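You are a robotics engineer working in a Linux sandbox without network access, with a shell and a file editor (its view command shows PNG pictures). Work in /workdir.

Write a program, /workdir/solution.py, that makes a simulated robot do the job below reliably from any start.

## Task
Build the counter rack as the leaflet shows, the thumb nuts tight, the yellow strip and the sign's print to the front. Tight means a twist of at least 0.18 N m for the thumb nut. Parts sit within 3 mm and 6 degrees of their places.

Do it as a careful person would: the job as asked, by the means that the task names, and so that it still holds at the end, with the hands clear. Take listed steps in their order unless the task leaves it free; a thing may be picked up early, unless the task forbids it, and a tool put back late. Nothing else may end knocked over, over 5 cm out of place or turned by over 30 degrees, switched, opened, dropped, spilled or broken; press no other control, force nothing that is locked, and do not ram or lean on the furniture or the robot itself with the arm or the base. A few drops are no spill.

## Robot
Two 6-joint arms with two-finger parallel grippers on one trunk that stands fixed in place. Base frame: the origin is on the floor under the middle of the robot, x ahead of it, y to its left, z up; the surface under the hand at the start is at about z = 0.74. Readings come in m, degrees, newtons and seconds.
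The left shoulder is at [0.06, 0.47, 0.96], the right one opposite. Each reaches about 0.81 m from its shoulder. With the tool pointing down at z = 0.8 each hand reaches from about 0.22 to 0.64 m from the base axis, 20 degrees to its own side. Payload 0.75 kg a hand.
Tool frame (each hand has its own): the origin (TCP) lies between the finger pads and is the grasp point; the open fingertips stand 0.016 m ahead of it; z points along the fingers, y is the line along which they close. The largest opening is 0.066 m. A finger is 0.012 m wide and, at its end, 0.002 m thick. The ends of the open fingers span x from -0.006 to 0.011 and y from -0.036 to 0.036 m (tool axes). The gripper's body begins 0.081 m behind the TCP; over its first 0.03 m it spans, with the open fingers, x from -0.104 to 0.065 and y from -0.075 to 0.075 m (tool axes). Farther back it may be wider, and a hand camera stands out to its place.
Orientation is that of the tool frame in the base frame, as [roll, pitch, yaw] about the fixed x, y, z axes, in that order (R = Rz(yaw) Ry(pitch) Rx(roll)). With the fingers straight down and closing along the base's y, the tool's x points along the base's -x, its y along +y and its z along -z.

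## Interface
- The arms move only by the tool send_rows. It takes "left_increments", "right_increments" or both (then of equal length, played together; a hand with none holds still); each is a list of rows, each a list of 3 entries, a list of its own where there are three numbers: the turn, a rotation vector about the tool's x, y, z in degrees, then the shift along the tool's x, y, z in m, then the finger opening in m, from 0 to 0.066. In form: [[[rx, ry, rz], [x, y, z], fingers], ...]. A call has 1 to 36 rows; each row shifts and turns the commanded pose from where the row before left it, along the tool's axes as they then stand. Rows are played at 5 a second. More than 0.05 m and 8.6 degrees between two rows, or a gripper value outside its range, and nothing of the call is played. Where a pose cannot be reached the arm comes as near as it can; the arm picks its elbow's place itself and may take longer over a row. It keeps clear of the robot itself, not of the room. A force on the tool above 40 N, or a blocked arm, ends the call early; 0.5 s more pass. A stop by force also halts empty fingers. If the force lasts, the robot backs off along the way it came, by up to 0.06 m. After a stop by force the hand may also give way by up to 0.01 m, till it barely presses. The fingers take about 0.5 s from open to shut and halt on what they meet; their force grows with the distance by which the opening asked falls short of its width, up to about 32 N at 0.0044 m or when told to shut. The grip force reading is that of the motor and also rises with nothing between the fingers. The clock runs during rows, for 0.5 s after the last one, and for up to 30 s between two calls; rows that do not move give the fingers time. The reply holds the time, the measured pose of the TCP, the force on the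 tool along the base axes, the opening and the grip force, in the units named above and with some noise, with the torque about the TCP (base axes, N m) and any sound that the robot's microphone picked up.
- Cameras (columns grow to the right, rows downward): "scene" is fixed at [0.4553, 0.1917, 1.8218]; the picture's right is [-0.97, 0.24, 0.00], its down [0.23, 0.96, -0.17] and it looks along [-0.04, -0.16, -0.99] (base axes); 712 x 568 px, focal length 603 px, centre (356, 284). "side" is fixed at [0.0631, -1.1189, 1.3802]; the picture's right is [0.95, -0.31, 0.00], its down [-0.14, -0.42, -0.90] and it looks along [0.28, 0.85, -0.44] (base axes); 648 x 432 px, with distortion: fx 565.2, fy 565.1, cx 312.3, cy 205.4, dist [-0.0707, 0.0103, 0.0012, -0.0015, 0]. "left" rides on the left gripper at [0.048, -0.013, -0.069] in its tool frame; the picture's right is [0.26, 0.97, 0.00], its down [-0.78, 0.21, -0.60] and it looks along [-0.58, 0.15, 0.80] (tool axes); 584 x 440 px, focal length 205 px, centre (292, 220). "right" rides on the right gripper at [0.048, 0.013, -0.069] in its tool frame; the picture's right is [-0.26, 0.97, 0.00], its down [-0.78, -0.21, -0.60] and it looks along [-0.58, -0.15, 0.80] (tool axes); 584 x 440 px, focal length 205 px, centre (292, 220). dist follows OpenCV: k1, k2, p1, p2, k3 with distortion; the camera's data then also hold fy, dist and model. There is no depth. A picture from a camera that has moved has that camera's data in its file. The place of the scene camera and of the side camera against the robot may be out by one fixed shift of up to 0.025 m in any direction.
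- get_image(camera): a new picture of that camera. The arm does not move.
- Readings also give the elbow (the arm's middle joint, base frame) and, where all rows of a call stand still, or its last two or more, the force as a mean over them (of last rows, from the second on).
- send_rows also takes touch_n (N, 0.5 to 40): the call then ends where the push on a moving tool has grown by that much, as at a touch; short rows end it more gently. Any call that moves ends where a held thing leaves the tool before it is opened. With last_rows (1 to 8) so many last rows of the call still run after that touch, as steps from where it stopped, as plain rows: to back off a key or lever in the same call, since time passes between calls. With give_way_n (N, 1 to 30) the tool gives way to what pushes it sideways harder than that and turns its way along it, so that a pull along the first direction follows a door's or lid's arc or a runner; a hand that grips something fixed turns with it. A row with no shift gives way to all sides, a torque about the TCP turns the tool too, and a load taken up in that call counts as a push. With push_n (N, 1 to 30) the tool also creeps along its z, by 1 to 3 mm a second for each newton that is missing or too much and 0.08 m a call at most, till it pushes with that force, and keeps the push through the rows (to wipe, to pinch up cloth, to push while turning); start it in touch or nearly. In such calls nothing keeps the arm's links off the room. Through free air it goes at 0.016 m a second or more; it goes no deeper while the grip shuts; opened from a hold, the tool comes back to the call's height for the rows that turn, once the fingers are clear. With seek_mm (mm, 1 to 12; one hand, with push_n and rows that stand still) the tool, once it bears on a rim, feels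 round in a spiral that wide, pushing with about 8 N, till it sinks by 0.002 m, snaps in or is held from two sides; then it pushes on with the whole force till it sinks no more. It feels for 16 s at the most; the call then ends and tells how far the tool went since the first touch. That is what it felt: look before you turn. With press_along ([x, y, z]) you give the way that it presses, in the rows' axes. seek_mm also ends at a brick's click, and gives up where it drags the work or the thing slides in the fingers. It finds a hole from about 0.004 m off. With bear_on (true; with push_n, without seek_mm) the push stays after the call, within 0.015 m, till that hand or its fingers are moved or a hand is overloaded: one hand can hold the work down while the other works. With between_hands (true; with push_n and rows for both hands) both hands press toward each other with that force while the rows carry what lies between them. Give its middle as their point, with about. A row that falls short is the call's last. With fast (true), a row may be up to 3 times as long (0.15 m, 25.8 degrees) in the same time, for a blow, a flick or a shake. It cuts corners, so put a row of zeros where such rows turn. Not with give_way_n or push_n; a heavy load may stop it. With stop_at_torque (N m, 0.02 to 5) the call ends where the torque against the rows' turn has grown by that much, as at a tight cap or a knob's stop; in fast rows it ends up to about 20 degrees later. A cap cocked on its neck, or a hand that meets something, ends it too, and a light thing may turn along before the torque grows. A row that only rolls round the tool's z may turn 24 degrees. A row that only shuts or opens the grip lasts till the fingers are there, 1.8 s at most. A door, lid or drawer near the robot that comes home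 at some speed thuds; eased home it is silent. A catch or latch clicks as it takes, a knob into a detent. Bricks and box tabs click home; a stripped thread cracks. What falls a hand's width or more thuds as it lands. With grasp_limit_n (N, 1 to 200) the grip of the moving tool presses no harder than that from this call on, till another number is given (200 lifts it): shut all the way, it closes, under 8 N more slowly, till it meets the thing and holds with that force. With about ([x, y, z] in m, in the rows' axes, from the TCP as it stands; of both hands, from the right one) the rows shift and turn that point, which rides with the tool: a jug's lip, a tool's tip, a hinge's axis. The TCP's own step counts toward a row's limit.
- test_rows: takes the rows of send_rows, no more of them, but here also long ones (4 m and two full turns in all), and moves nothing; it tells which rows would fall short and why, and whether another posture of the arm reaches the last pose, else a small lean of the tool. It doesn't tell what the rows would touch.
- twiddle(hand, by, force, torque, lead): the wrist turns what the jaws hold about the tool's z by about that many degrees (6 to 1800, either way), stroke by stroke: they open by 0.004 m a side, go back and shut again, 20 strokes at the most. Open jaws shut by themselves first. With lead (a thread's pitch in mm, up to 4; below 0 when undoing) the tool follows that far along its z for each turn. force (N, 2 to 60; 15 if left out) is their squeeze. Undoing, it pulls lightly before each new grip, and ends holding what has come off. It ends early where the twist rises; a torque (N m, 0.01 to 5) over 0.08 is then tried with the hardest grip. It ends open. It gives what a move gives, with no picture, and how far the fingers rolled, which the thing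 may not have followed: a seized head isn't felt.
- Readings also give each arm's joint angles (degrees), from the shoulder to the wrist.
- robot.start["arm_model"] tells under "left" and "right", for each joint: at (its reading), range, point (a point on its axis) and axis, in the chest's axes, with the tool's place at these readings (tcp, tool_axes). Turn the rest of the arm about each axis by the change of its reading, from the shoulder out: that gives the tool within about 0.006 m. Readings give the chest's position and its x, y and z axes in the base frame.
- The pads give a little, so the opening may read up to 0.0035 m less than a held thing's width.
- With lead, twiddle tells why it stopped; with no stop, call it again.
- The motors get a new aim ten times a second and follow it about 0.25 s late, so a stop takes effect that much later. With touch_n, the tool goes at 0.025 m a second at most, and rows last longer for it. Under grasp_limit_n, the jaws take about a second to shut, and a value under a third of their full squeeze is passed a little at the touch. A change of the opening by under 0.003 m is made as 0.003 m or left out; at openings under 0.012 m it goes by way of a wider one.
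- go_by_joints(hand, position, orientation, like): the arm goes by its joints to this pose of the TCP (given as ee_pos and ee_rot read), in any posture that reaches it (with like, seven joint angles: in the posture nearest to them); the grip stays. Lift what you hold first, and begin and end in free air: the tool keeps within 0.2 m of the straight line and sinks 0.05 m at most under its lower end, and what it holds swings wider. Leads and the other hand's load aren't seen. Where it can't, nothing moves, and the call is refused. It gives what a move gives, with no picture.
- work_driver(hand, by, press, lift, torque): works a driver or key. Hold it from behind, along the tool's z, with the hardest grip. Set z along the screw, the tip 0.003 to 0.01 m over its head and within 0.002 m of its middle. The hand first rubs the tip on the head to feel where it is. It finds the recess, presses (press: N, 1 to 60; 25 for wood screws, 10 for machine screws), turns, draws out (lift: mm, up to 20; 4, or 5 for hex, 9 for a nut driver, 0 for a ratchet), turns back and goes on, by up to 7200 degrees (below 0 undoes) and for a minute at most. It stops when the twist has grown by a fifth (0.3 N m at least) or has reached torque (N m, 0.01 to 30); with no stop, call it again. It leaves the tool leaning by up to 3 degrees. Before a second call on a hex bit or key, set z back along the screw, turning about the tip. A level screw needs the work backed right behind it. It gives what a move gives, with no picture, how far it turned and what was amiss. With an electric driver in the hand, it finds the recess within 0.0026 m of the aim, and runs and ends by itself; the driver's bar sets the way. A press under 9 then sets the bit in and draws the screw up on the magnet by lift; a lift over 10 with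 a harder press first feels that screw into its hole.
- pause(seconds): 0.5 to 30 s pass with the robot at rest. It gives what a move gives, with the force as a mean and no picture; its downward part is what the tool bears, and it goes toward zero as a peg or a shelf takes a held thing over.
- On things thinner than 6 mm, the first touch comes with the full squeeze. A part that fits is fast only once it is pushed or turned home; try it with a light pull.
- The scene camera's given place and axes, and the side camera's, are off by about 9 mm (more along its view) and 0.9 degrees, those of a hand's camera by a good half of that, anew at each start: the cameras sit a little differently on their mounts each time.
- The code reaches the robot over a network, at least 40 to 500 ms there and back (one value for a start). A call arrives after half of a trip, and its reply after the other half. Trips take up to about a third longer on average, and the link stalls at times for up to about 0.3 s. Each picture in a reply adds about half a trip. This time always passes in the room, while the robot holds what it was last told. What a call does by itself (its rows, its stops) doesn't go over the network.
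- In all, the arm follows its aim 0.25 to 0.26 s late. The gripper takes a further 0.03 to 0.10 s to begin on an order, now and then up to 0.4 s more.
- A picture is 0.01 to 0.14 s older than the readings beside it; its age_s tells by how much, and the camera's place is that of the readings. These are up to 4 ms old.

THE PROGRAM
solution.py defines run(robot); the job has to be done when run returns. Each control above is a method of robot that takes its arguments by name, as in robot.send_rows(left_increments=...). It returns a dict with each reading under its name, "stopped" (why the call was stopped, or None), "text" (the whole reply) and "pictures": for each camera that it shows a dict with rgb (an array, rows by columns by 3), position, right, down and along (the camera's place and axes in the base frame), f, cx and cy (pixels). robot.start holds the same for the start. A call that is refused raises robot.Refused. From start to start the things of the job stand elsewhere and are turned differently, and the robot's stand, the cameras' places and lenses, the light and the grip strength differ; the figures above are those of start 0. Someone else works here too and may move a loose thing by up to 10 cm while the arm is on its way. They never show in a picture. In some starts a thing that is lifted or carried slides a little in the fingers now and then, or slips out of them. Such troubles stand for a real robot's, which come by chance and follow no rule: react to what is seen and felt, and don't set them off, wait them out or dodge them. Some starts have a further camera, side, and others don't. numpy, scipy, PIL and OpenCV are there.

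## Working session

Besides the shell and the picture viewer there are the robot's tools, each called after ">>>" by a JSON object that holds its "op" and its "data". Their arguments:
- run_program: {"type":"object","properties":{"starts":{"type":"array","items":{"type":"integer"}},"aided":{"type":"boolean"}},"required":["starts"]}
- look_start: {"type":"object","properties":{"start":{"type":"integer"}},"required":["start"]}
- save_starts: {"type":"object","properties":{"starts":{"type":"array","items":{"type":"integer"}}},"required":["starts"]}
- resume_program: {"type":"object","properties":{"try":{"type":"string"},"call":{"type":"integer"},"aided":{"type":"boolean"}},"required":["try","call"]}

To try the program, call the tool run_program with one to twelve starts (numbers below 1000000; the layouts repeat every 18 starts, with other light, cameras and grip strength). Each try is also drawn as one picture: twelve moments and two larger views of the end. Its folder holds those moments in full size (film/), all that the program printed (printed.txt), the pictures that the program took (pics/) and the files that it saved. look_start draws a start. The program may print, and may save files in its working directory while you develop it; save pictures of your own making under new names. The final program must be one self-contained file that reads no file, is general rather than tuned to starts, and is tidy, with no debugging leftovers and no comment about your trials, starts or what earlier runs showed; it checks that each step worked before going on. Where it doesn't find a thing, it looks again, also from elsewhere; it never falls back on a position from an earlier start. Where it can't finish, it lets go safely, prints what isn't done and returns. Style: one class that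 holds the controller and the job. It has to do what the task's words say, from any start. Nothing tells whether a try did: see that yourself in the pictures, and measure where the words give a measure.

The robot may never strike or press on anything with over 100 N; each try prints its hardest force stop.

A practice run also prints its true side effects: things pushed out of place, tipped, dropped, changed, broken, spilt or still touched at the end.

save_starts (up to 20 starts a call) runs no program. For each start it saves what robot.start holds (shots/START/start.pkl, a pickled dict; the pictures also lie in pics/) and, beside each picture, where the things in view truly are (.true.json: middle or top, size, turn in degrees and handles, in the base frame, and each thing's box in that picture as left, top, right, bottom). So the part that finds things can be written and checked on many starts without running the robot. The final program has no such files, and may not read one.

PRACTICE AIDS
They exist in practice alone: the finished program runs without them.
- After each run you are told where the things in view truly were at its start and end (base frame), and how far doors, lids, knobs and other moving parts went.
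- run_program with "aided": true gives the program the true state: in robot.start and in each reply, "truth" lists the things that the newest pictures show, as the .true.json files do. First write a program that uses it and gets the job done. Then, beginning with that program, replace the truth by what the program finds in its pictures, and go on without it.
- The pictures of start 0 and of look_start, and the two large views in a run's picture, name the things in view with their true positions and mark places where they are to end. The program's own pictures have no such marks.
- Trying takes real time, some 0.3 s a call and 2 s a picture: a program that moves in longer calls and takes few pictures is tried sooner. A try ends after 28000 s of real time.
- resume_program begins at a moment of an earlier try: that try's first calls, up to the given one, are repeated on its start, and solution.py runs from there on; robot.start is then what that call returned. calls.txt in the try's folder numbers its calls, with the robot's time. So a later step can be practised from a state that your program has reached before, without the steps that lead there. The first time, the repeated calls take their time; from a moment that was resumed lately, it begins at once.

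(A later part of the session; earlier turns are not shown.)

```bash
cd /workdir/src; cat p2_vision.py p3_parts.py
```

```text
# An outline is an array of edge samples: point, direction along the edge, direction across it,
# and the contrast that rises in that direction (ANY where its sign isn't known).

def line(start, end, inward, contrast, spacing=4 * MM):
    start, end = np.array(start, float), np.array(end, float)
    count = max(3, int(norm(end - start) / spacing))
    points = start + (np.arange(count)[:, None] + 0.5) / count * (end - start)
    return np.hstack([points, np.tile(np.r_[unit(end - start), inward, contrast], (count, 1))])


def ring(centre, radius, contrast, count=24):
    angles = (np.arange(count) + 0.5) * 2 * np.pi / count
    out = np.c_[np.cos(angles), np.sin(angles), np.zeros(count)]
    return np.hstack([centre + radius * out, np.cross(UP, out), -out, np.tile(contrast, (count, 1))])


def rectangle(centre, half_x, half_y, contrast, spacing=5 * MM):
    corners = centre + np.array([[-1, -1, 0], [1, -1, 0], [1, 1, 0], [-1, 1, 0]]) * [half_x, half_y, 0]
    return np.vstack([line(a, b, np.cross(UP, unit(b - a)), contrast, spacing)
                      for a, b in zip(corners, np.roll(corners, -1, 0))])


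def rod(start, end, radius, eye, contrast, spacing=4 * MM):
    """The two sides of a round bar as seen from the eye."""
    start, end = np.array(start, float), np.array(end, float)
    axis = unit(end - start)
    towards = eye - start - (eye - start) @ axis * axis
    near = min(radius / norm(towards), 0.99)
    sides = []
    for sign in (1, -1):
        out = near * unit(towards) + sign * np.sqrt(1 - near ** 2) * np.cross(axis, unit(towards))
        sides.append(line(start + radius * out, end + radius * out, -out, contrast, spacing))
    return np.vstack(sides)


def facing(samples, eye):
    """Which samples lie on a side that is turned to the eye."""
    return ((eye - samples[:, :3]) * samples[:, 6:9]).sum(1) < 0


def placed(matrix, samples):
    rotation = matrix[:3, :3].T
    return np.hstack([apply(matrix, samples[:, :3]), samples[:, 3:6] @ rotation,
                      samples[:, 6:9] @ rotation, samples[:, 9:]])


def box(centre, half):
    return SimpleNamespace(frame=pose(centre), half=np.array(half, float), round=False)


def drum(x, y, low, high, radius):
    return SimpleNamespace(frame=shift(x, y, (low + high) / 2),
                           half=np.array([radius, radius, (high - low) / 2]), round=True)


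def moved(matrix, solids):
    return [SimpleNamespace(frame=matrix @ s.frame, half=s.half, round=s.round) for s in solids]


def hidden(points, eye, solids, margin=-0.4 * MM):
    """Which points lie behind one of the solids."""
    result = np.zeros(len(points), bool)
    for solid in solids:
        local, half = inverse(solid.frame), solid.half + margin
        start = apply(local, eye)
        ray = apply(local, points) - start + 1e-12
        first, last = (-half - start) / ray, (half - start) / ray
        enter, leave = np.minimum(first, last).max(1), np.maximum(first, last).min(1)
        if solid.round:
            square = (ray[:, :2] ** 2).sum(1)
            middle = -(ray[:, :2] @ start[:2]) / square
            chord = middle ** 2 - (start[:2] @ start[:2] - half[0] ** 2) / square
            root = np.sqrt(np.maximum(chord, 0))
            enter, leave = np.maximum(enter, middle - root), np.minimum(leave, middle + root)
        result |= np.maximum(enter, 0) < np.minimum(leave, 1)
    return result


def camera_pose(picture):
    axes = np.array([picture["right"], picture["down"], picture["along"]]).T
    return pose(picture["position"], Rotation.from_matrix(axes).as_matrix())


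def make_view(picture, camera):
    rgb = np.asarray(picture["rgb"])
    tone = np.log(cv2.GaussianBlur(rgb.astype(np.float32), (0, 0), 0.6) + 40)
    return SimpleNamespace(rgb=rgb, tone=tone, camera=camera, focal=picture["f"], slopes={},
                           centre=np.array([picture["cx"], picture["cy"]]) - 0.5,
                           free=np.ones(rgb.shape[:2], bool))


def project(view, points):
    local = apply(inverse(view.camera), points)
    return view.focal * local[..., :2] / np.maximum(local[..., 2:], 1e-3) + view.centre


def rays(view, pixels):
    pixels = np.asarray(pixels, float)
    local = np.concatenate([(pixels - view.centre) / view.focal, np.ones(pixels.shape[:-1] + (1,))], -1)
    return unit(local @ view.camera[:3, :3].T)


def on_plane(view, pixels, height):
    ray, eye = rays(view, pixels), view.camera[:3, 3]
    return eye + ray * ((height - eye[2]) / np.minimum(ray[..., 2:], -1e-3))


def sample(image, pixels):
    pixels = np.asarray(pixels, np.float32)
    return cv2.remap(image, pixels[..., 0], pixels[..., 1], cv2.INTER_LINEAR, borderMode=cv2.BORDER_REPLICATE)


def in_sight(view, pixels):
    height, width = view.free.shape
    u, v = np.clip(np.round(pixels), -1, 9999).astype(int).T
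    inside = (u > 2) & (u < width - 3) & (v > 2) & (v < height - 3)
    return inside & view.free[np.clip(v, 0, height - 1), np.clip(u, 0, width - 1)]


def edges_in(view, outline, place, solids=()):
    """The outline's unhidden samples, with their pixels and their normals in the picture."""
    eye = view.camera[:3, 3]
    samples = placed(place, outline(apply(inverse(place), eye)))
    samples = samples[~hidden(samples[:, :3], eye, solids, MM)]
    points = samples[:, :3]
    pixels = project(view, points)
    along = unit(project(view, points + 1e-4 * samples[:, 3:6]) - pixels)
    normals = along[:, ::-1] * [1, -1]
    inward = project(view, points + 1e-4 * samples[:, 6:9]) - pixels
    normals *= np.where((inward * normals).sum(1) < 0, -1, 1)[:, None]
    return samples, pixels, normals


def response(change, contrast):
    return np.where(contrast.any(-1), (change * contrast).sum(-1), norm(change) / np.sqrt(3))


def find_edges(view, pixels, normals, contrasts, width):
    """Looks along each normal for the best edge of the right kind; gives offsets and strengths."""
    steps = np.arange(-np.ceil(width) - 1, np.ceil(width) + 1.01, 0.5)
    across = pixels[:, None] + steps[:, None] * normals[:, None]
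    along = normals[:, None, ::-1] * [1, -1]
    profile = sum(sample(view.tone, across + k * along) for k in (-1, 0, 1)) / 3
    strength = response(profile[:, 2:] - profile[:, :-2], contrasts[:, None])
    before, peak, after = strength[:, :-2], strength[:, 1:-1], strength[:, 2:]
    score = peak * ((peak >= before) & (peak > after)) * np.exp(-0.75 * (steps[2:-2] / width) ** 2)
    best = np.arange(len(pixels)), score.argmax(1)
    curve = np.minimum(before[best] - 2 * peak[best] + after[best], -1e-9)
    offsets = steps[2:-2][best[1]] + np.clip(0.25 * (before[best] - after[best]) / curve, -0.5, 0.5)
    return offsets, np.where(score[best] > 0, peak[best], 0)


def adjoint(place, frame):
    """Converts twists of a frame into twists of a pose that moves with it."""
    relative = inverse(place) @ frame
    rotation, offset = relative[:3, :3], relative[:3, 3]
    return np.block([[rotation, np.cross(offset, rotation.T).T], [np.zeros((3, 3)), rotation]])


def spread(place, frame, shifts, turns):
    """Uncertainty of a pose (mm and degrees, in the axes of a frame) as twists in the pose's own frame."""
    return adjoint(place, frame) * np.r_[np.broadcast_to(shifts, 3) * MM, np.broadcast_to(turns, 3) * DEG]


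def combined(*bases):
    """Independent uncertainties as one, in six columns."""
    axes, sizes, _ = np.linalg.svd(np.hstack(bases), full_matrices=False)
    return axes * sizes


def slope(view, scale):
    if scale not in view.slopes:
        smooth = cv2.GaussianBlur(view.tone, (0, 0), scale)
        change = np.stack([cv2.Sobel(smooth, -1, 1, 0), cv2.Sobel(smooth, -1, 0, 1)], 2) * (0.3 * scale)
        change[~view.free] = change[[0, -1]] = change[:, [0, -1]] = 0
        view.slopes[scale] = change
    return view.slopes[scale]


def seek(views, outline, place, basis, solids=(), scales=(4, 3, 2, 1.5, 1), tries=1000):
    """Coarse alignment of an outline: a random search that narrows in on the strongest edges."""
    rng = np.random.default_rng(0)
    size = basis.shape[1]
    best, middle, cover = np.zeros(size), np.zeros(size), np.eye(size)
    for scale in scales:
        draws = rng.multivariate_normal(middle, cover, tries)
        draws[0] = best
        twists = draws @ basis.T
        rotations = Rotation.from_rotvec(twists[:, 3:]).as_matrix().transpose(0, 2, 1)
        score = -0.25 * (draws ** 2).sum(1)
        guess = place @ from_twist(twists[0])
        for view in views:
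            samples, pixels, normals = edges_in(view, outline, guess, solids)
            near = np.flatnonzero((np.abs(pixels - view.centre) < view.centre + 20).all(1))
            near = near[::1 + len(near) // 300]
            points = apply(inverse(guess), samples[near, :3]) @ rotations + twists[:, None, :3]
            cells = np.clip(project(view, apply(place, points)) + 0.5, 0, np.array(view.free.shape[::-1]) - 1)
            change = slope(view, scale)[cells[..., 1].astype(int), cells[..., 0].astype(int)]
            across = np.einsum("knac,na->knc", change, normals[near])
            score += np.tanh(response(across, samples[near, 9:]) / 0.2).sum(1)
        elite = draws[np.argsort(-score)[:tries // 40]]
        best, middle, cover = elite[0], elite.mean(0), 1.5 * np.cov(elite.T) + 1e-3 * np.eye(size)
    return best


def fit(views, outline, place, basis, solids=(), start=None, widths=(4, 3, 2, 2, 1.5, 1.5)):
    """Fine alignment of an outline with the edges in the views.

    Gives the pose, how many samples found their edge and what share of the visible ones that is,
    what the edges tell about a twist of the pose (an information matrix) and the doubt that remains.
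    """
    state = np.zeros(basis.shape[1]) if start is None else start.copy()
    for width in widths:
        current = place @ from_twist(basis @ state)
        information, pull, count, visible = np.zeros((6, 6)), np.zeros(6), 0, 0
        for view in views:
            samples, pixels, normals = edges_in(view, outline, current, solids)
            seen = in_sight(view, pixels)
            if not seen.any():
                continue
            samples, pixels, normals = samples[seen], pixels[seen], normals[seen]
            offsets, strength = find_edges(view, pixels, normals, samples[:, 9:], width)
            local = apply(inverse(current), samples[:, :3])
            rates = np.array([((project(view, apply(current @ from_twist(step), local)) - pixels) * normals).sum(1)
                              for step in np.eye(6) * 1e-6]).T / 1e-6
            grain = np.hypot(0.32, 0.25 * MM * view.focal / norm(samples[:, :3] - view.camera[:3, 3]))
            noise = np.maximum(grain, width / 4)
            weight = np.clip(strength / 0.06, 0, 1) ** 2 / (noise * (1 + (offsets / noise) ** 2)) ** 2
            information += rates.T @ (rates * weight[:, None])
            pull += rates.T @ (weight * offsets)
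            count += int(((np.abs(offsets) < 2.2 * grain) & (strength > 0.025)).sum())
            visible += len(samples)
        sureness = basis.T @ information @ basis + np.eye(len(state))
        state += np.linalg.solve(sureness, basis.T @ pull - state)
    sizes, axes = np.linalg.eigh(sureness)
    doubt = basis @ axes * 2 / np.sqrt(np.maximum(sizes, 1) + 3)
    return SimpleNamespace(place=place @ from_twist(basis @ state), count=count, share=count / max(visible, 1),
                           information=information, doubt=doubt, strain=norm(state), merit=count ** 2 / max(visible, 1))


def locate(views, outline, place, basis, solids=()):
    """The better of a fit from the expected pose and one from a coarse search round it."""
    starts = None, seek(views, outline, place, basis, solids)
    return max((fit(views, outline, place, basis, solids, start) for start in starts), key=lambda f: f.count - f.strain ** 2)


def finger_outline(opening):
    lines = []
    for side in (1, -1):
        scale, gap = np.array([1, side, 1]) * MM, np.array([0, side * opening / 2, 0])
        for start, end, inward in (((8.76, 3.74, 13), (18.39, 24.74, -35), (-1, 0, 0)),
                                   ((-2.59, 0.4, 12), (-23.26, 6.13, -45), (0, side, 0))):
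            lines.append(line(gap + scale * start, gap + scale * end, inward, -BRIGHT, 2.5 * MM))
    return np.vstack(lines)


def mask_fingers(view, tool, opening):
    """Marks the part of a hand camera's picture that its own fingers cover."""
    covered = np.zeros(view.free.shape, np.uint8)
    for side in (1, -1):
        corners = np.array([(-23.3, 6.1, -45), (-1.5, 0, 16), (8.2, 0, 16), (8.2, 2.4, 16), (18.4, 24.7, -35),
                            (26, 4, -45), (26, 40, -45)]) * [1, side, 1] * MM + [0, side * opening / 2, 0]
        low, tip, inner, outer, high, near, far = project(view, apply(tool, corners))
        down, out = 1500 * unit(low - tip), 1500 * unit(high - outer)
        for polygon in ([low + down, tip, inner, outer, high + out, high + out + down],
                        [near, near + 1500 * unit(far - near), near + down]):
            cv2.fillPoly(covered, [np.round(polygon).astype(np.int32)], 1)
    view.free = cv2.dilate(covered, np.ones((7, 7), np.uint8)) == 0


def grid(*axes):
    return np.stack(np.meshgrid(*axes, indexing="ij"), -1).reshape(-1, len(axes))


def surface_points(solids, spacing=0.016):
    points = []
    for solid in solids:
        local = grid(*(np.linspace(-h, h, int(2 * h / spacing) + 2) for h in solid.half))
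        local = local[(np.abs(local) > solid.half - 1e-9).sum(1) > solid.round]
        if solid.round:
            local[:, :2] = unit(local[:, :2]) * solid.half[0]
        points.append(apply(solid.frame, local))
    return np.vstack(points)


def distances(points, solids, most=0.04):
    """Each point's distance from the nearest solid, negative inside it, up to a limit."""
    least = np.full(len(points), float(most))
    for solid in solids:
        extent = np.abs(solid.frame[:3, :3]) @ solid.half + most
        near = np.flatnonzero(points[:, 2] < solid.frame[2, 3] + extent[2])
        near = near[(np.abs(points[near] - solid.frame[:3, 3]) < extent).all(1)]
        if len(near):
            local = apply(inverse(solid.frame), points[near])
            if solid.round:
                beyond = np.c_[norm(local[:, :2]), np.abs(local[:, 2])] - solid.half[1:]
            else:
                beyond = np.abs(local) - solid.half
            least[near] = np.minimum(least[near], norm(np.maximum(beyond, 0)) + np.minimum(beyond.max(1), 0))
    return least


HAND_SOLIDS = [box((-0.02, 0, -0.11), (0.085, 0.075, 0.03)), box((0, 0, -0.18), (0.035, 0.035, 0.05)),
               box((0.05, 0, -0.072), (0.015, 0.03, 0.01)), box((0.004, 0, -0.055), (0.032, 0.06, 0.026)),
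               box((0.003, 0, -0.008), (0.016, 0.03, 0.024))]
TABLE_SOLIDS = [box((0.6, 0, TABLE - 0.05), (0.45, 1, 0.05))]
TRUNK_SOLIDS = [box((-0.1, 0, 0.735), (0.27, 0.66, 0.1))] + [drum(*spot[:2], 0.8, 0.96, 0.08) for spot in SHOULDER.values()]
FOREARM_SOLIDS = [box((0.13, 0, 0), (0.16, 0.032, 0.032))]
BODY_POINTS, FOREARM_POINTS = surface_points(HAND_SOLIDS[:3], 0.02), surface_points(FOREARM_SOLIDS, 0.035)


def arm_solids(hand, tool):
    return moved(tool, HAND_SOLIDS) + moved(forearm(hand, backward(hand, tool)), FOREARM_SOLIDS)


def forearm_points(hand, tool):
    return apply(forearm(hand, backward(hand, tool)), FOREARM_POINTS)


def hand_points(opening):
    """Points on the fingers, the camera and the body of a gripper, in the tool frame."""
    share, across, outer, side = grid(np.linspace(0, 1, 13), (0, 0.5, 1), (0, 1), (1, -1)).T
    low, high = -2 - 26 * share, 8 + 20 * share
    thick = 7 * share + outer * (2.4 + 25 * share)
    fingers = np.c_[low + across * (high - low), side * (opening / MM / 2 + thick), 16 - 72 * share]
    knuckles = grid((-30, 0, 36), np.array([-1, 1]) * (opening / MM / 2 + 35), (-50, -65))
    return np.vstack([fingers * MM, knuckles * MM, BODY_POINTS])


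def gripping(point, yaw=0.0, lean=0.0, roll=0.0):
    """Tool pose that pinches a point from above: headed, rolled sideways, and leant over its camera."""
    return pose(point) @ turn(2, yaw) @ turn(0, roll) @ turn(1, lean) @ turn(0, np.pi) @ pose(-PINCH)


# The parts.
HALF_LENGTH, HALF_DEPTH = 0.125, 0.08
PLATE, SEAT = 0.014, 0.016
SOCKETS = [(x, y) for x in (-0.095, 0.095) for y in (0.048, -0.048)]
SOCKET_TOP, SOCKET_BORE, SOCKET_RADIUS = 0.038, 0.0119, 0.0147
PEGS = [(-0.06, -0.068), (0.06, -0.068)]
PEG_TOP, PEG_BORE, PEG_RADIUS = 0.037, 0.0049, 0.0077
BOARD, POST_BOARD_HALF, SIGN_BOARD_HALF = 0.01, (0.115, 0.085), (0.1, 0.05)
CUPS = [(x, 0.045) for x in (-0.084, -0.028, 0.028, 0.084)]
STAND_Y, HOLDER_Y = -0.025, 0.028
POST_RADIUS, POST_SHOULDER, POST_TOP, STUD_RADIUS = 0.01, 0.125, 0.138, 0.003
PAN_HEIGHT, PAN_WALL, PAN_FLOOR, HOLE_RADIUS = 0.017, 0.0028, 0.003, 0.0045
SLOT_Y, SLOT_TOP, SLOT_HALF, STRIP_HALF = 0.0708, 0.022, (0.064, 0.005), (0.1, 0.0062)
NUT_RADIUS, NUT_HEIGHT, NECK_RADIUS, NECK_HEIGHT = 0.0136, 0.0305, 0.0107, 0.0175
PITCH, STROKE, TIGHT = 0.001, 300 * DEG, 0.3
WIRE, GUARD_BAR = 0.003, 0.055
SIGN_HALF, SIGN_HEIGHT, SIGN_THICKNESS = 0.06, 0.075, 0.003

TUBES = ([(x, y, SOCKET_TOP, SOCKET_BORE, SOCKET_RADIUS) for x, y in SOCKETS]
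         + [(x, y, PEG_TOP, PEG_BORE, PEG_RADIUS) for x, y in PEGS])
BASE_SOLIDS = ([box((0, 0, PLATE / 2), (HALF_LENGTH, HALF_DEPTH, PLATE / 2))]
               + [drum(x, y, PLATE, top, radius) for x, y, top, _, radius in TUBES])
PAN_SOLIDS = ([box((0, 0, PAN_FLOOR / 2), (HALF_LENGTH, HALF_DEPTH, PAN_FLOOR / 2)),
               box((0, SLOT_Y, SLOT_TOP / 2), (*SLOT_HALF, SLOT_TOP / 2))]
              + [box((side * (HALF_LENGTH - MM), 0, PAN_HEIGHT / 2), (MM, HALF_DEPTH, PAN_HEIGHT / 2))
                 for side in (1, -1)]
              + [box((0, side * (HALF_DEPTH - MM), PAN_HEIGHT / 2), (HALF_LENGTH, MM, PAN_HEIGHT / 2))
                 for side in (1, -1)])
POST_SOLIDS = [drum(0, 0, 0, POST_SHOULDER, POST_RADIUS), drum(0, 0, POST_SHOULDER, POST_TOP, STUD_RADIUS)]
NUT_SOLIDS = [drum(0, 0, 0, NECK_HEIGHT, NECK_RADIUS), drum(0, 0, NECK_HEIGHT, NUT_HEIGHT, NUT_RADIUS)]
GUARD_SOLIDS = ([box((0, 0, GUARD_BAR), (0.06 + WIRE, WIRE, WIRE))] + [drum(x, 0, 0, GUARD_BAR, WIRE) for x, _ in PEGS])
SIGN_SOLIDS = [box((0, 0, SIGN_HEIGHT / 2), (SIGN_HALF, SIGN_THICKNESS / 2, SIGN_HEIGHT / 2))]


def unhidden(edges, eye, solids):
    edges = np.vstack(edges)
    return edges[~hidden(edges[:, :3], eye, solids)]


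def silhouette(low, high, eye, height):
    """Of the lower and upper edge of an upright wall, the samples that stand out against the background."""
    return np.vstack([edge[facing(edge, eye) == (eye[2] > level) ^ upper]
                      for edge, level, upper in ((low, height[0], False), (high, height[1], True))])


def drum_outline(low, high, radius, eye, contrast, count=24):
    ends = [ring((0, 0, z), radius, contrast, count) for z in (low, high)]
    edges = [silhouette(*ends, eye, (low, high))]
    if norm(eye[:2]) > 1.5 * radius:
        edges.append(rod((0, 0, low), (0, 0, high), radius, eye, contrast, 3 * MM))
    return np.vstack(edges)


def base_outline(eye):
    edges = [rectangle((0, 0, PLATE), HALF_LENGTH, HALF_DEPTH, BLUE)]
    for x, y, top, bore, radius in TUBES:
        count = int(2000 * radius)
        rim = ring((x, y, top), radius, BRIGHT, count)
        edges += [ring((x, y, top), bore, -BRIGHT, count), rim[facing(rim, eye)]]
    return unhidden(edges, eye, BASE_SOLIDS)


def block_outline(centre, half_x, half_y, low, high, eye, backdrop, flank, foot):
    """A block's edges, with the contrasts of its top against the backdrop and its sides, and of its foot."""
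    top, bottom = (rectangle((*centre, z), half_x, half_y, contrast) for z, contrast in ((high, flank), (low, foot)))
    near = facing(top, eye)
    top[~near, 9:] = backdrop
    return np.vstack([top, bottom[near]])


def pan_outline(eye):
    rim, floor = (rectangle((0, 0, z), HALF_LENGTH - PAN_WALL, HALF_DEPTH - PAN_WALL, sign * BRIGHT)
                  for z, sign in ((PAN_HEIGHT, -1), (PAN_FLOOR, 1)))
    rim[facing(rim, eye), 9:] = ANY
    edges = [block_outline((0, 0), HALF_LENGTH, HALF_DEPTH, 0, PAN_HEIGHT, eye, BLUE, BLUE + BRIGHT / 2, ANY),
             block_outline((0, SLOT_Y), *SLOT_HALF, PAN_FLOOR, SLOT_TOP, eye, ANY, BRIGHT, -BRIGHT),
             rim, floor[~facing(floor, eye)]]
    edges += [ring((x, y, PAN_FLOOR), HOLE_RADIUS, ANY, 16) for x, y in SOCKETS]
    if eye[1] < -HALF_DEPTH - 0.05 * norm(eye):
        wall = shift(0, -HALF_DEPTH, PAN_HEIGHT / 2) @ turn(0, np.pi / 2)
        edges.append(placed(wall, rectangle((0, 0, 0), *STRIP_HALF, YELLOW, 4 * MM)))
    return unhidden(edges, eye, PAN_SOLIDS)


def post_outline(eye):
    foot = ring((0, 0, 0), POST_RADIUS, ANY)
    edges = [ring((0, 0, POST_SHOULDER), POST_RADIUS, BLUE, 32), foot[facing(foot, eye)]]
    if norm(eye[:2]) > 2 * POST_RADIUS:
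        edges += [rod((0, 0, 0), (0, 0, POST_SHOULDER), POST_RADIUS, eye, ANY),
                  rod((0, 0, POST_SHOULDER + 4 * MM), (0, 0, POST_TOP - MM), STUD_RADIUS, eye, ANY)]
    return unhidden(edges, eye, POST_SOLIDS)


def nut_outline(eye):
    head = drum_outline(NECK_HEIGHT, NUT_HEIGHT, NUT_RADIUS, eye, RED)
    neck = drum_outline(0, NECK_HEIGHT, NECK_RADIUS, eye, RED)
    beyond = [eye + 2 * (edge[:, :3] - eye) for edge in (head, neck)]
    return np.vstack([head[~hidden(beyond[0], eye, NUT_SOLIDS[:1])], neck[~hidden(beyond[1], eye, NUT_SOLIDS[1:])]])


def cap(centre, outward, eye, contrast):
    """The outline of the round end of a wire."""
    towards = unit(eye - centre)
    ahead = unit(outward - outward @ towards * towards)
    frame = pose(centre, np.array([ahead, np.cross(towards, ahead), towards]).T)
    return placed(frame, ring(np.zeros(3), WIRE, contrast, 14)[[-2, -1, 0, 1]])


def guard_outline(eye):
    edges = [rod((-0.057, 0, GUARD_BAR), (0.057, 0, GUARD_BAR), WIRE, eye, ANY, 3 * MM)]
    bar = moved(shift(z=GUARD_BAR) @ turn(1, np.pi / 2), [drum(0, 0, -0.062, 0.062, WIRE + MM)])
    for x, _ in PEGS:
        foot = ring((x, 0, 0), WIRE, ANY, 12)
        edges += [unhidden([rod((x, 0, 0), (x, 0, GUARD_BAR), WIRE, eye, ANY, 3 * MM), foot[facing(foot, eye)]], eye, bar),
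                  cap(np.array([x, 0, GUARD_BAR]), np.array([x, 0, 0.06]), eye, ANY)]
    return np.vstack(edges)


def sign_outline(eye):
    upright = shift(z=SIGN_HEIGHT / 2) @ turn(0, np.pi / 2)
    local, half = apply(inverse(upright), eye), SIGN_THICKNESS / 2
    faces = [rectangle((0, 0, z), SIGN_HALF, SIGN_HEIGHT / 2, YELLOW, 3 * MM) for z in (-half, half)]
    edges = [silhouette(*faces, local, (-half, half))]
    if local[2] > 0.25 * norm(local):
        edges.append(rectangle((0, -0.0045, half), 0.036, 0.0115, RED, 3 * MM))
    return placed(upright, np.vstack(edges))


def board_outline(half_x, half_y, eye):
    return silhouette(*(rectangle((0, 0, z), half_x, half_y, -BRIGHT) for z in (0, BOARD)), eye, (0, BOARD))


def post_board_outline(eye):
    return board_outline(*POST_BOARD_HALF, eye)


def sign_board_outline(eye):
    return board_outline(*SIGN_BOARD_HALF, eye)


KINDS = {
    "base": (base_outline, BASE_SOLIDS),
    "pan": (pan_outline, PAN_SOLIDS),
    "post": (post_outline, POST_SOLIDS),
    "nut": (nut_outline, NUT_SOLIDS),
    "guard": (guard_outline, GUARD_SOLIDS),
    "sign": (sign_outline, SIGN_SOLIDS),
    "post board": (post_board_outline, [box((0, 0, BOARD / 2), (*POST_BOARD_HALF, BOARD / 2))]
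                   + [drum(x, y, BOARD, 0.024, 0.0135) for x, y in CUPS]),
    "sign board": (sign_board_outline, [box((0, 0, BOARD / 2), (*SIGN_BOARD_HALF, BOARD / 2)),
                                        box((0, HOLDER_Y, 0.02), (0.04, 0.006, 0.01))]
                   + [drum(x, STAND_Y, BOARD, 0.034, 0.0075) for x, _ in PEGS]),
    "leaflet": (None, moved(turn(0, -20 * DEG), [box((0, 0.05, 0.15), (0.22, 0.05, 0.15))])),
}
# The flat things: the contrast against the table and its size, and the height of the edge that shows it.
FLAT = {"base": (BLUE, 0.5, PLATE), "pan": (BLUE, 0.5, PAN_HEIGHT),
        "post board": (-BRIGHT, 0.25, BOARD), "sign board": (-BRIGHT, 0.25, BOARD)}


def make_part(kind, place, carrier=None):
    outline, solids = KINDS[kind]
    return SimpleNamespace(kind=kind, place=place, carrier=carrier, outline=outline, solids=solids,
                           points=surface_points(solids), fitted=False, examined=False)


def solids_of(parts):
    return [solid for part in parts for solid in moved(part.place, part.solids)]


def without(parts, others):
    return [part for part in parts if not any(part is other for other in others)]


def joined(parts):
    """The outline of several parts together, in the frame of the first."""
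    members = [(inverse(parts[0].place) @ part.place, part) for part in parts]

    def outline(eye):
        edges = [placed(local, part.outline(apply(inverse(local), eye))) for local, part in members]
        return unhidden(edges, eye, [solid for local, part in members for solid in moved(local, part.solids)])

    return outline if len(parts) > 1 else parts[0].outline
```

```bash
cd /workdir/src; cat p3b_survey.py p4_styles.py
```

```text
# A plan is a picture redrawn from above, with a cell for each spot of the table.
CELL = 0.004
PLAN_CORNER, PLAN_SHAPE = np.array([0.1, -0.7]), (210, 375)


def make_plan(view, height):
    """The view's colours against those of the table, and which cells are seen and lie on the table."""
    spots = np.c_[PLAN_CORNER + CELL * grid(*map(np.arange, PLAN_SHAPE)), np.full(np.prod(PLAN_SHAPE), height)]
    pixels = project(view, spots)
    seen = in_sight(view, pixels).reshape(PLAN_SHAPE)
    tone = sample(view.tone, pixels.reshape(*PLAN_SHAPE, 2))
    warm = seen & (tone @ BLUE < np.quantile((tone @ BLUE)[seen], 0.3))
    tone -= np.median(tone[warm], 0)
    wood = seen & (np.abs(tone @ BLUE) < 0.14) & (tone @ RED < 0.12)
    top = cv2.convexHull(np.argwhere(max(patches(wood, 5), key=np.sum))[:, ::-1].astype(np.int32))
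    table = cv2.fillConvexPoly(np.zeros(PLAN_SHAPE, np.uint8), top, 1) > 0
    return SimpleNamespace(tone=tone, seen=seen, wood=wood, table=table, spots=spots.reshape(*PLAN_SHAPE, 3))


def patches(mask, least):
    """The connected regions of a mask that are at least this many cells wide."""
    count, labels = cv2.connectedComponents(cv2.morphologyEx(mask.astype(np.uint8), cv2.MORPH_OPEN,
                                                             np.ones((least, least), np.uint8)))
    return [labels == label for label in range(1, count)]


def within_table(plan, margin):
    """The cells that lie this far inside the table's edges; a margin below zero takes in cells outside."""
    inside = plan.table.astype(np.uint8)
    return CELL * (cv2.distanceTransform(inside, cv2.DIST_L2, 3) - cv2.distanceTransform(1 - inside, cv2.DIST_L2, 3)) > margin


def best_rectangle(plan, contrast, step, half, taken):
    """The place of the rectangle whose sides best follow edges of this contrast, away from what is taken.

    The edges' flux through the sides is summed up as their divergence over the area.
    """
    image = cv2.GaussianBlur(plan.tone @ contrast, (0, 0), 1.2)
    room = distances(plan.spots.reshape(-1, 3), taken).reshape(PLAN_SHAPE)
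    change = np.array(np.gradient(image)) * plan.seen * (room > 6 * MM)
    change /= np.hypot(np.hypot(*change), step / 6)
    flux = -np.gradient(change[0], axis=0) - np.gradient(change[1], axis=1)
    blocked = (room < -2 * MM) | ~within_table(plan, -0.08)
    image = (flux * CELL / (4 * sum(half)) - blocked * CELL ** 2 / np.prod(half)).astype(np.float32)
    outside = ~within_table(plan, 0.03)
    offsets, best = CELL * (grid(np.arange(81), np.arange(81)) - 40), (-np.inf, None)
    for yaw in np.arange(-180, 0, 3) * DEG:
        beyond = (np.abs(offsets @ turn(2, yaw)[:2, :2]) - half).max(1).reshape(81, 81)
        scores = cv2.filter2D(image, -1, np.clip(0.5 - beyond / CELL, 0, 1)) - outside
        if scores.max() > best[0]:
            best = scores.max(), shift(*plan.spots.reshape(-1, 3)[scores.argmax(), :2], TABLE) @ turn(2, yaw)
    return best[1]


def footprint(place, half):
    return moved(place, [box((0, 0, 0), (*half[:2], 0.3))])


def footprints(parts):
    """Tall boxes over the spots of the table that these parts take up."""
    boxes = []
    for part in parts:
        frame = level(part.place)
        points = apply(inverse(frame) @ part.place, part.points)
        low, high = points.min(0), points.max(0)
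        boxes += footprint(frame @ pose((low + high) / 2), (high - low) / 2)
    return boxes


def red_spots(view):
    """The middles of the red patches in a view, the largest first, with their areas in pixels."""
    redness = view.tone @ RED
    red = (redness - np.median(redness) > 0.3) & view.free
    return sorted(((patch.sum(), np.argwhere(patch).mean(0)[::-1]) for patch in patches(red, 4)),
                  key=lambda spot: -spot[0])


def table_edge(plan):
    """How far ahead of the robot the table begins."""
    middle = plan.wood & plan.table & (np.abs(plan.spots[..., 1]) < 0.3)
    return PLAN_CORNER[0] + CELL * np.quantile(middle.argmax(0)[middle.any(0)], 0.3)


def table_spots(plan):
    """Spots in a coarse grid that lie well within the table."""
    spots = plan.spots[::12, ::16][within_table(plan, 0.056)[::12, ::16]]
    return np.array([spot for spot in spots if reachable_spot(spot)])


def leaflet_place(plan):
    """The middle of the leaflet's foot, which is the near edge of the largest white patch."""
    white = plan.seen & (plan.tone @ BLUE > 0.15) & (plan.tone @ BRIGHT > 0) & plan.table
    spots = plan.spots[max(patches(cv2.dilate(white.astype(np.uint8), np.ones((3, 3), np.uint8)), 5), key=np.sum)]
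    foot = spots[spots[:, 0] < spots[:, 0].min() + 0.03]
    return shift(foot[:, 0].min(), (foot[:, 1].min() + foot[:, 1].max()) / 2, TABLE) @ turn(2, -np.pi / 2)


def reachable_spot(spot):
    return min(norm((spot - shoulder)[:2]) for shoulder in SHOULDER.values()) < 0.75 and spot[0] > 0.15


# The base's state on the table is its x, y and heading.
FACING = -np.pi / 2
STUD_HANDS = ["left" if x < 0 else "right" for x, _ in SOCKETS]


def lying_at(state):
    return shift(state[0], state[1], TABLE) @ turn(2, state[2])


def laid_out(states, points):
    """Points of the base's plate for each of several states."""
    spots = np.array(points)[:, :2] @ [1, 1j] * np.exp(1j * states[:, 2:]) + states[:, :2] @ [[1], [1j]]
    return np.stack([spots.real, spots.imag, np.full(spots.shape, TABLE + PLATE / 2)], -1)


def crowding(states, solids):
    """A cost for each state that rises as the base comes near one of the solids."""
    corners = grid((-HALF_LENGTH, HALF_LENGTH), (-HALF_DEPTH, HALF_DEPTH))
    rim = laid_out(states, np.vstack([corners, rectangle(np.zeros(3), HALF_LENGTH, HALF_DEPTH, ANY, 0.014)[:, :2]]))
    gaps = distances(rim.reshape(-1, 3), solids, 0.025).reshape(len(states), -1).min(1)
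    return ((0.025 - gaps) / 0.012) ** 2 + np.maximum(0.008 - gaps, 0) / MM


def base_route(place, others, edge):
    """States that take the base to where it faces the robot and a hand can stand upright over each stud.

    It turns on the spot, where there is room for that. The route is empty if the base stands well already.
    """
    solids = footprints(others)
    start = np.array([*place[:2, 3], FACING + wrap(heading(place[:3, 0]) - FACING)])
    goals = np.vstack([start, grid(edge + np.arange(0.06, 0.2, 0.007), np.arange(-0.1, 0.22, 0.007),
                                   FACING + np.arange(-12, 13, 4) * DEG)])
    studs = laid_out(goals, SOCKETS)
    stretch = norm((studs - [SHOULDER[hand] for hand in STUD_HANDS])[..., :2]).max(1)
    overhang = edge + 0.036 - studs[..., 0].min(1)
    costs = ((np.maximum(stretch - 0.55, 0) / 0.016) ** 2 + (np.maximum(overhang, 0) / 0.012) ** 2
             + ((goals[:, 2] - FACING) / (20 * DEG)) ** 2 + 5 * norm(goals[:, :2] - start[:2]))
    shortlist = np.r_[0, np.flatnonzero(costs < costs.min() + 30)]
    goals, costs = goals[shortlist], costs[shortlist] + crowding(goals[shortlist], solids)
    if costs[0] < costs.min() + 1:
        return []
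    goal, routes = goals[costs.argmin()], []
    for spot in goal[:2] + grid(np.arange(-0.02, 0.05, 0.01), np.arange(-0.06, 0.061, 0.008)):
        corners = np.array([start, (*spot, start[2]), (*spot, goal[2]), goal])
        sizes = norm(np.diff(corners, axis=0) * [1, 1, 0.12])
        states = np.vstack([np.linspace(a, b, 2 + int(size / 0.012))[1:]
                            for a, b, size in zip(corners, corners[1:], sizes)])
        crowd = crowding(states, solids)
        routes.append((crowd.max() + crowd.mean() + 10 * sizes.sum() + 300 * max(0, edge + 0.07 - spot[0]), states))
    return list(min(routes, key=lambda route: route[0])[1])


def nut_grip(lean):
    """The grip on a nut's head or, coming from its open end, on its neck; the lean is in degrees."""
    return gripping((0, 0, 0.024 if abs(lean) < 110 else 0.006), 0, lean * DEG)


def tipped(angles, height):
    """Turns about the x axis at a height."""
    return np.array([shift(z=height) @ turn(0, angle * DEG) @ shift(z=-height) for angle in angles])


# How each part is handled: its grips with their costs; the turns that leave it the same, and those that it
# may be taken in; the fingers' opening; the height from which it is viewed and to which it is lifted; its
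# play in the fingers (mm, degrees); its feet, and how high they are above their seats when they enter.
AS_IT_IS = np.eye(4)[None]
ROUND = np.array([turn(2, angle * DEG) for angle in range(0, 360, 15)])
NUT_GRIP = gripping((PINCH[0], 0, 0.025))
SEARCH = [(0, 0)] + [(1.8 * MM * np.cos(k * DEG), 1.8 * MM * np.sin(k * DEG)) for k in (0, 180, 60, 240, 120, 300)]
SOCKET_GRIP, SOCKET_OPENING = 0.029, 0.044
STYLES = {
    "guard": SimpleNamespace(
        grips=[(0, gripping((0, 0, GUARD_BAR), yaw, lean * DEG, roll * DEG))
               for yaw in (0, np.pi) for lean in (0, -10, 10) for roll in (0, -6, 6, -12, 12)],
        spins=AS_IT_IS, takes=AS_IT_IS, width=2 * WIRE, opening=0.024, hover=0.07, lift=0.04, play=((2, 0.5, 1), (2, 1, 1)),
        feet=np.array([(x, 0, 0) for x, _ in PEGS]), entry=PEG_TOP - SEAT),
    "post": SimpleNamespace(
        grips=[(0, gripping((0, 0, 0.11 - max(0, lean - 30) * MM), 0, lean * DEG)) for lean in range(0, 70, 5)],
        spins=ROUND, takes=ROUND, width=2 * POST_RADIUS, opening=0.038, hover=0.06, lift=0.03, play=((1, 0.4, 1), (1, 1.5, 0.5)),
        feet=np.zeros((1, 3)), entry=SOCKET_TOP - SEAT),
    "pan": SimpleNamespace(
        grips=[(0, gripping((0, PAN_WALL / 2 - HALF_DEPTH, 0.0115), yaw, lean * DEG))
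               for yaw in (0, np.pi) for lean in (0, -10, 10)],
        spins=AS_IT_IS, takes=tipped((0, -5, 5, -10), 0), width=PAN_WALL, opening=0.024, hover=0.08, lift=0.05,
        play=((2, 1, 2), (5, 2, 1.5)), feet=np.array([(x, y, 0) for x, y in SOCKETS]),
        entry=POST_TOP - POST_SHOULDER),
    "nut": SimpleNamespace(
        grips=[(0.2 * (lean < 0), nut_grip(lean)) for lean in range(-175, 181, 5)],
        spins=ROUND, takes=ROUND, width=2 * NUT_RADIUS, opening=0.042, hover=0.05, lift=0.014, play=((1.5, 0.5, 1), (1.5, 2, 0.5)),
        feet=np.zeros((1, 3)), entry=0.004),
    "sign": SimpleNamespace(
        grips=[(10 * abs(x), gripping((x, 0, 0.066), yaw, lean * DEG))
               for x in (0, -0.03, 0.03) for yaw in (0, np.pi) for lean in (0, -12, 12, -24, 24, -34, 34)],
        spins=AS_IT_IS, takes=tipped((0, -4, 4, -8, 8, -11, 11), 0.01), width=SIGN_THICKNESS, opening=0.034, hover=0.06, lift=0.035,
        play=((2, 0.5, 1.5), (2, 2, 1)), feet=np.array([(-SIGN_HALF, 0, 0), (SIGN_HALF, 0, 0)]),
        entry=SLOT_TOP - PAN_FLOOR),
}
STYLES["pan"].takes = shift(y=-HALF_DEPTH) @ STYLES["pan"].takes @ shift(y=HALF_DEPTH)


def tilt_of(place):
    return angle_between(place[:3, 2], UP)


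def flat_side_up(place):
    """The same round part, spun so that its y axis is level."""
    return place @ turn(2, heading(place[2, :2])) if tilt_of(place) > 10 * DEG else place


def resting_poses(spot, radius, height):
    """The ways in which a round part may rest at a spot: upright, on its head, or on its side."""
    lying = [pose(spot + radius * UP) @ turn(2, yaw * DEG) @ turn(1, -np.pi / 2) @ shift(z=-height / 2)
             for yaw in range(0, 360, 30)]
    return [pose(spot), pose(spot + height * UP) @ turn(0, np.pi)] + lying
```

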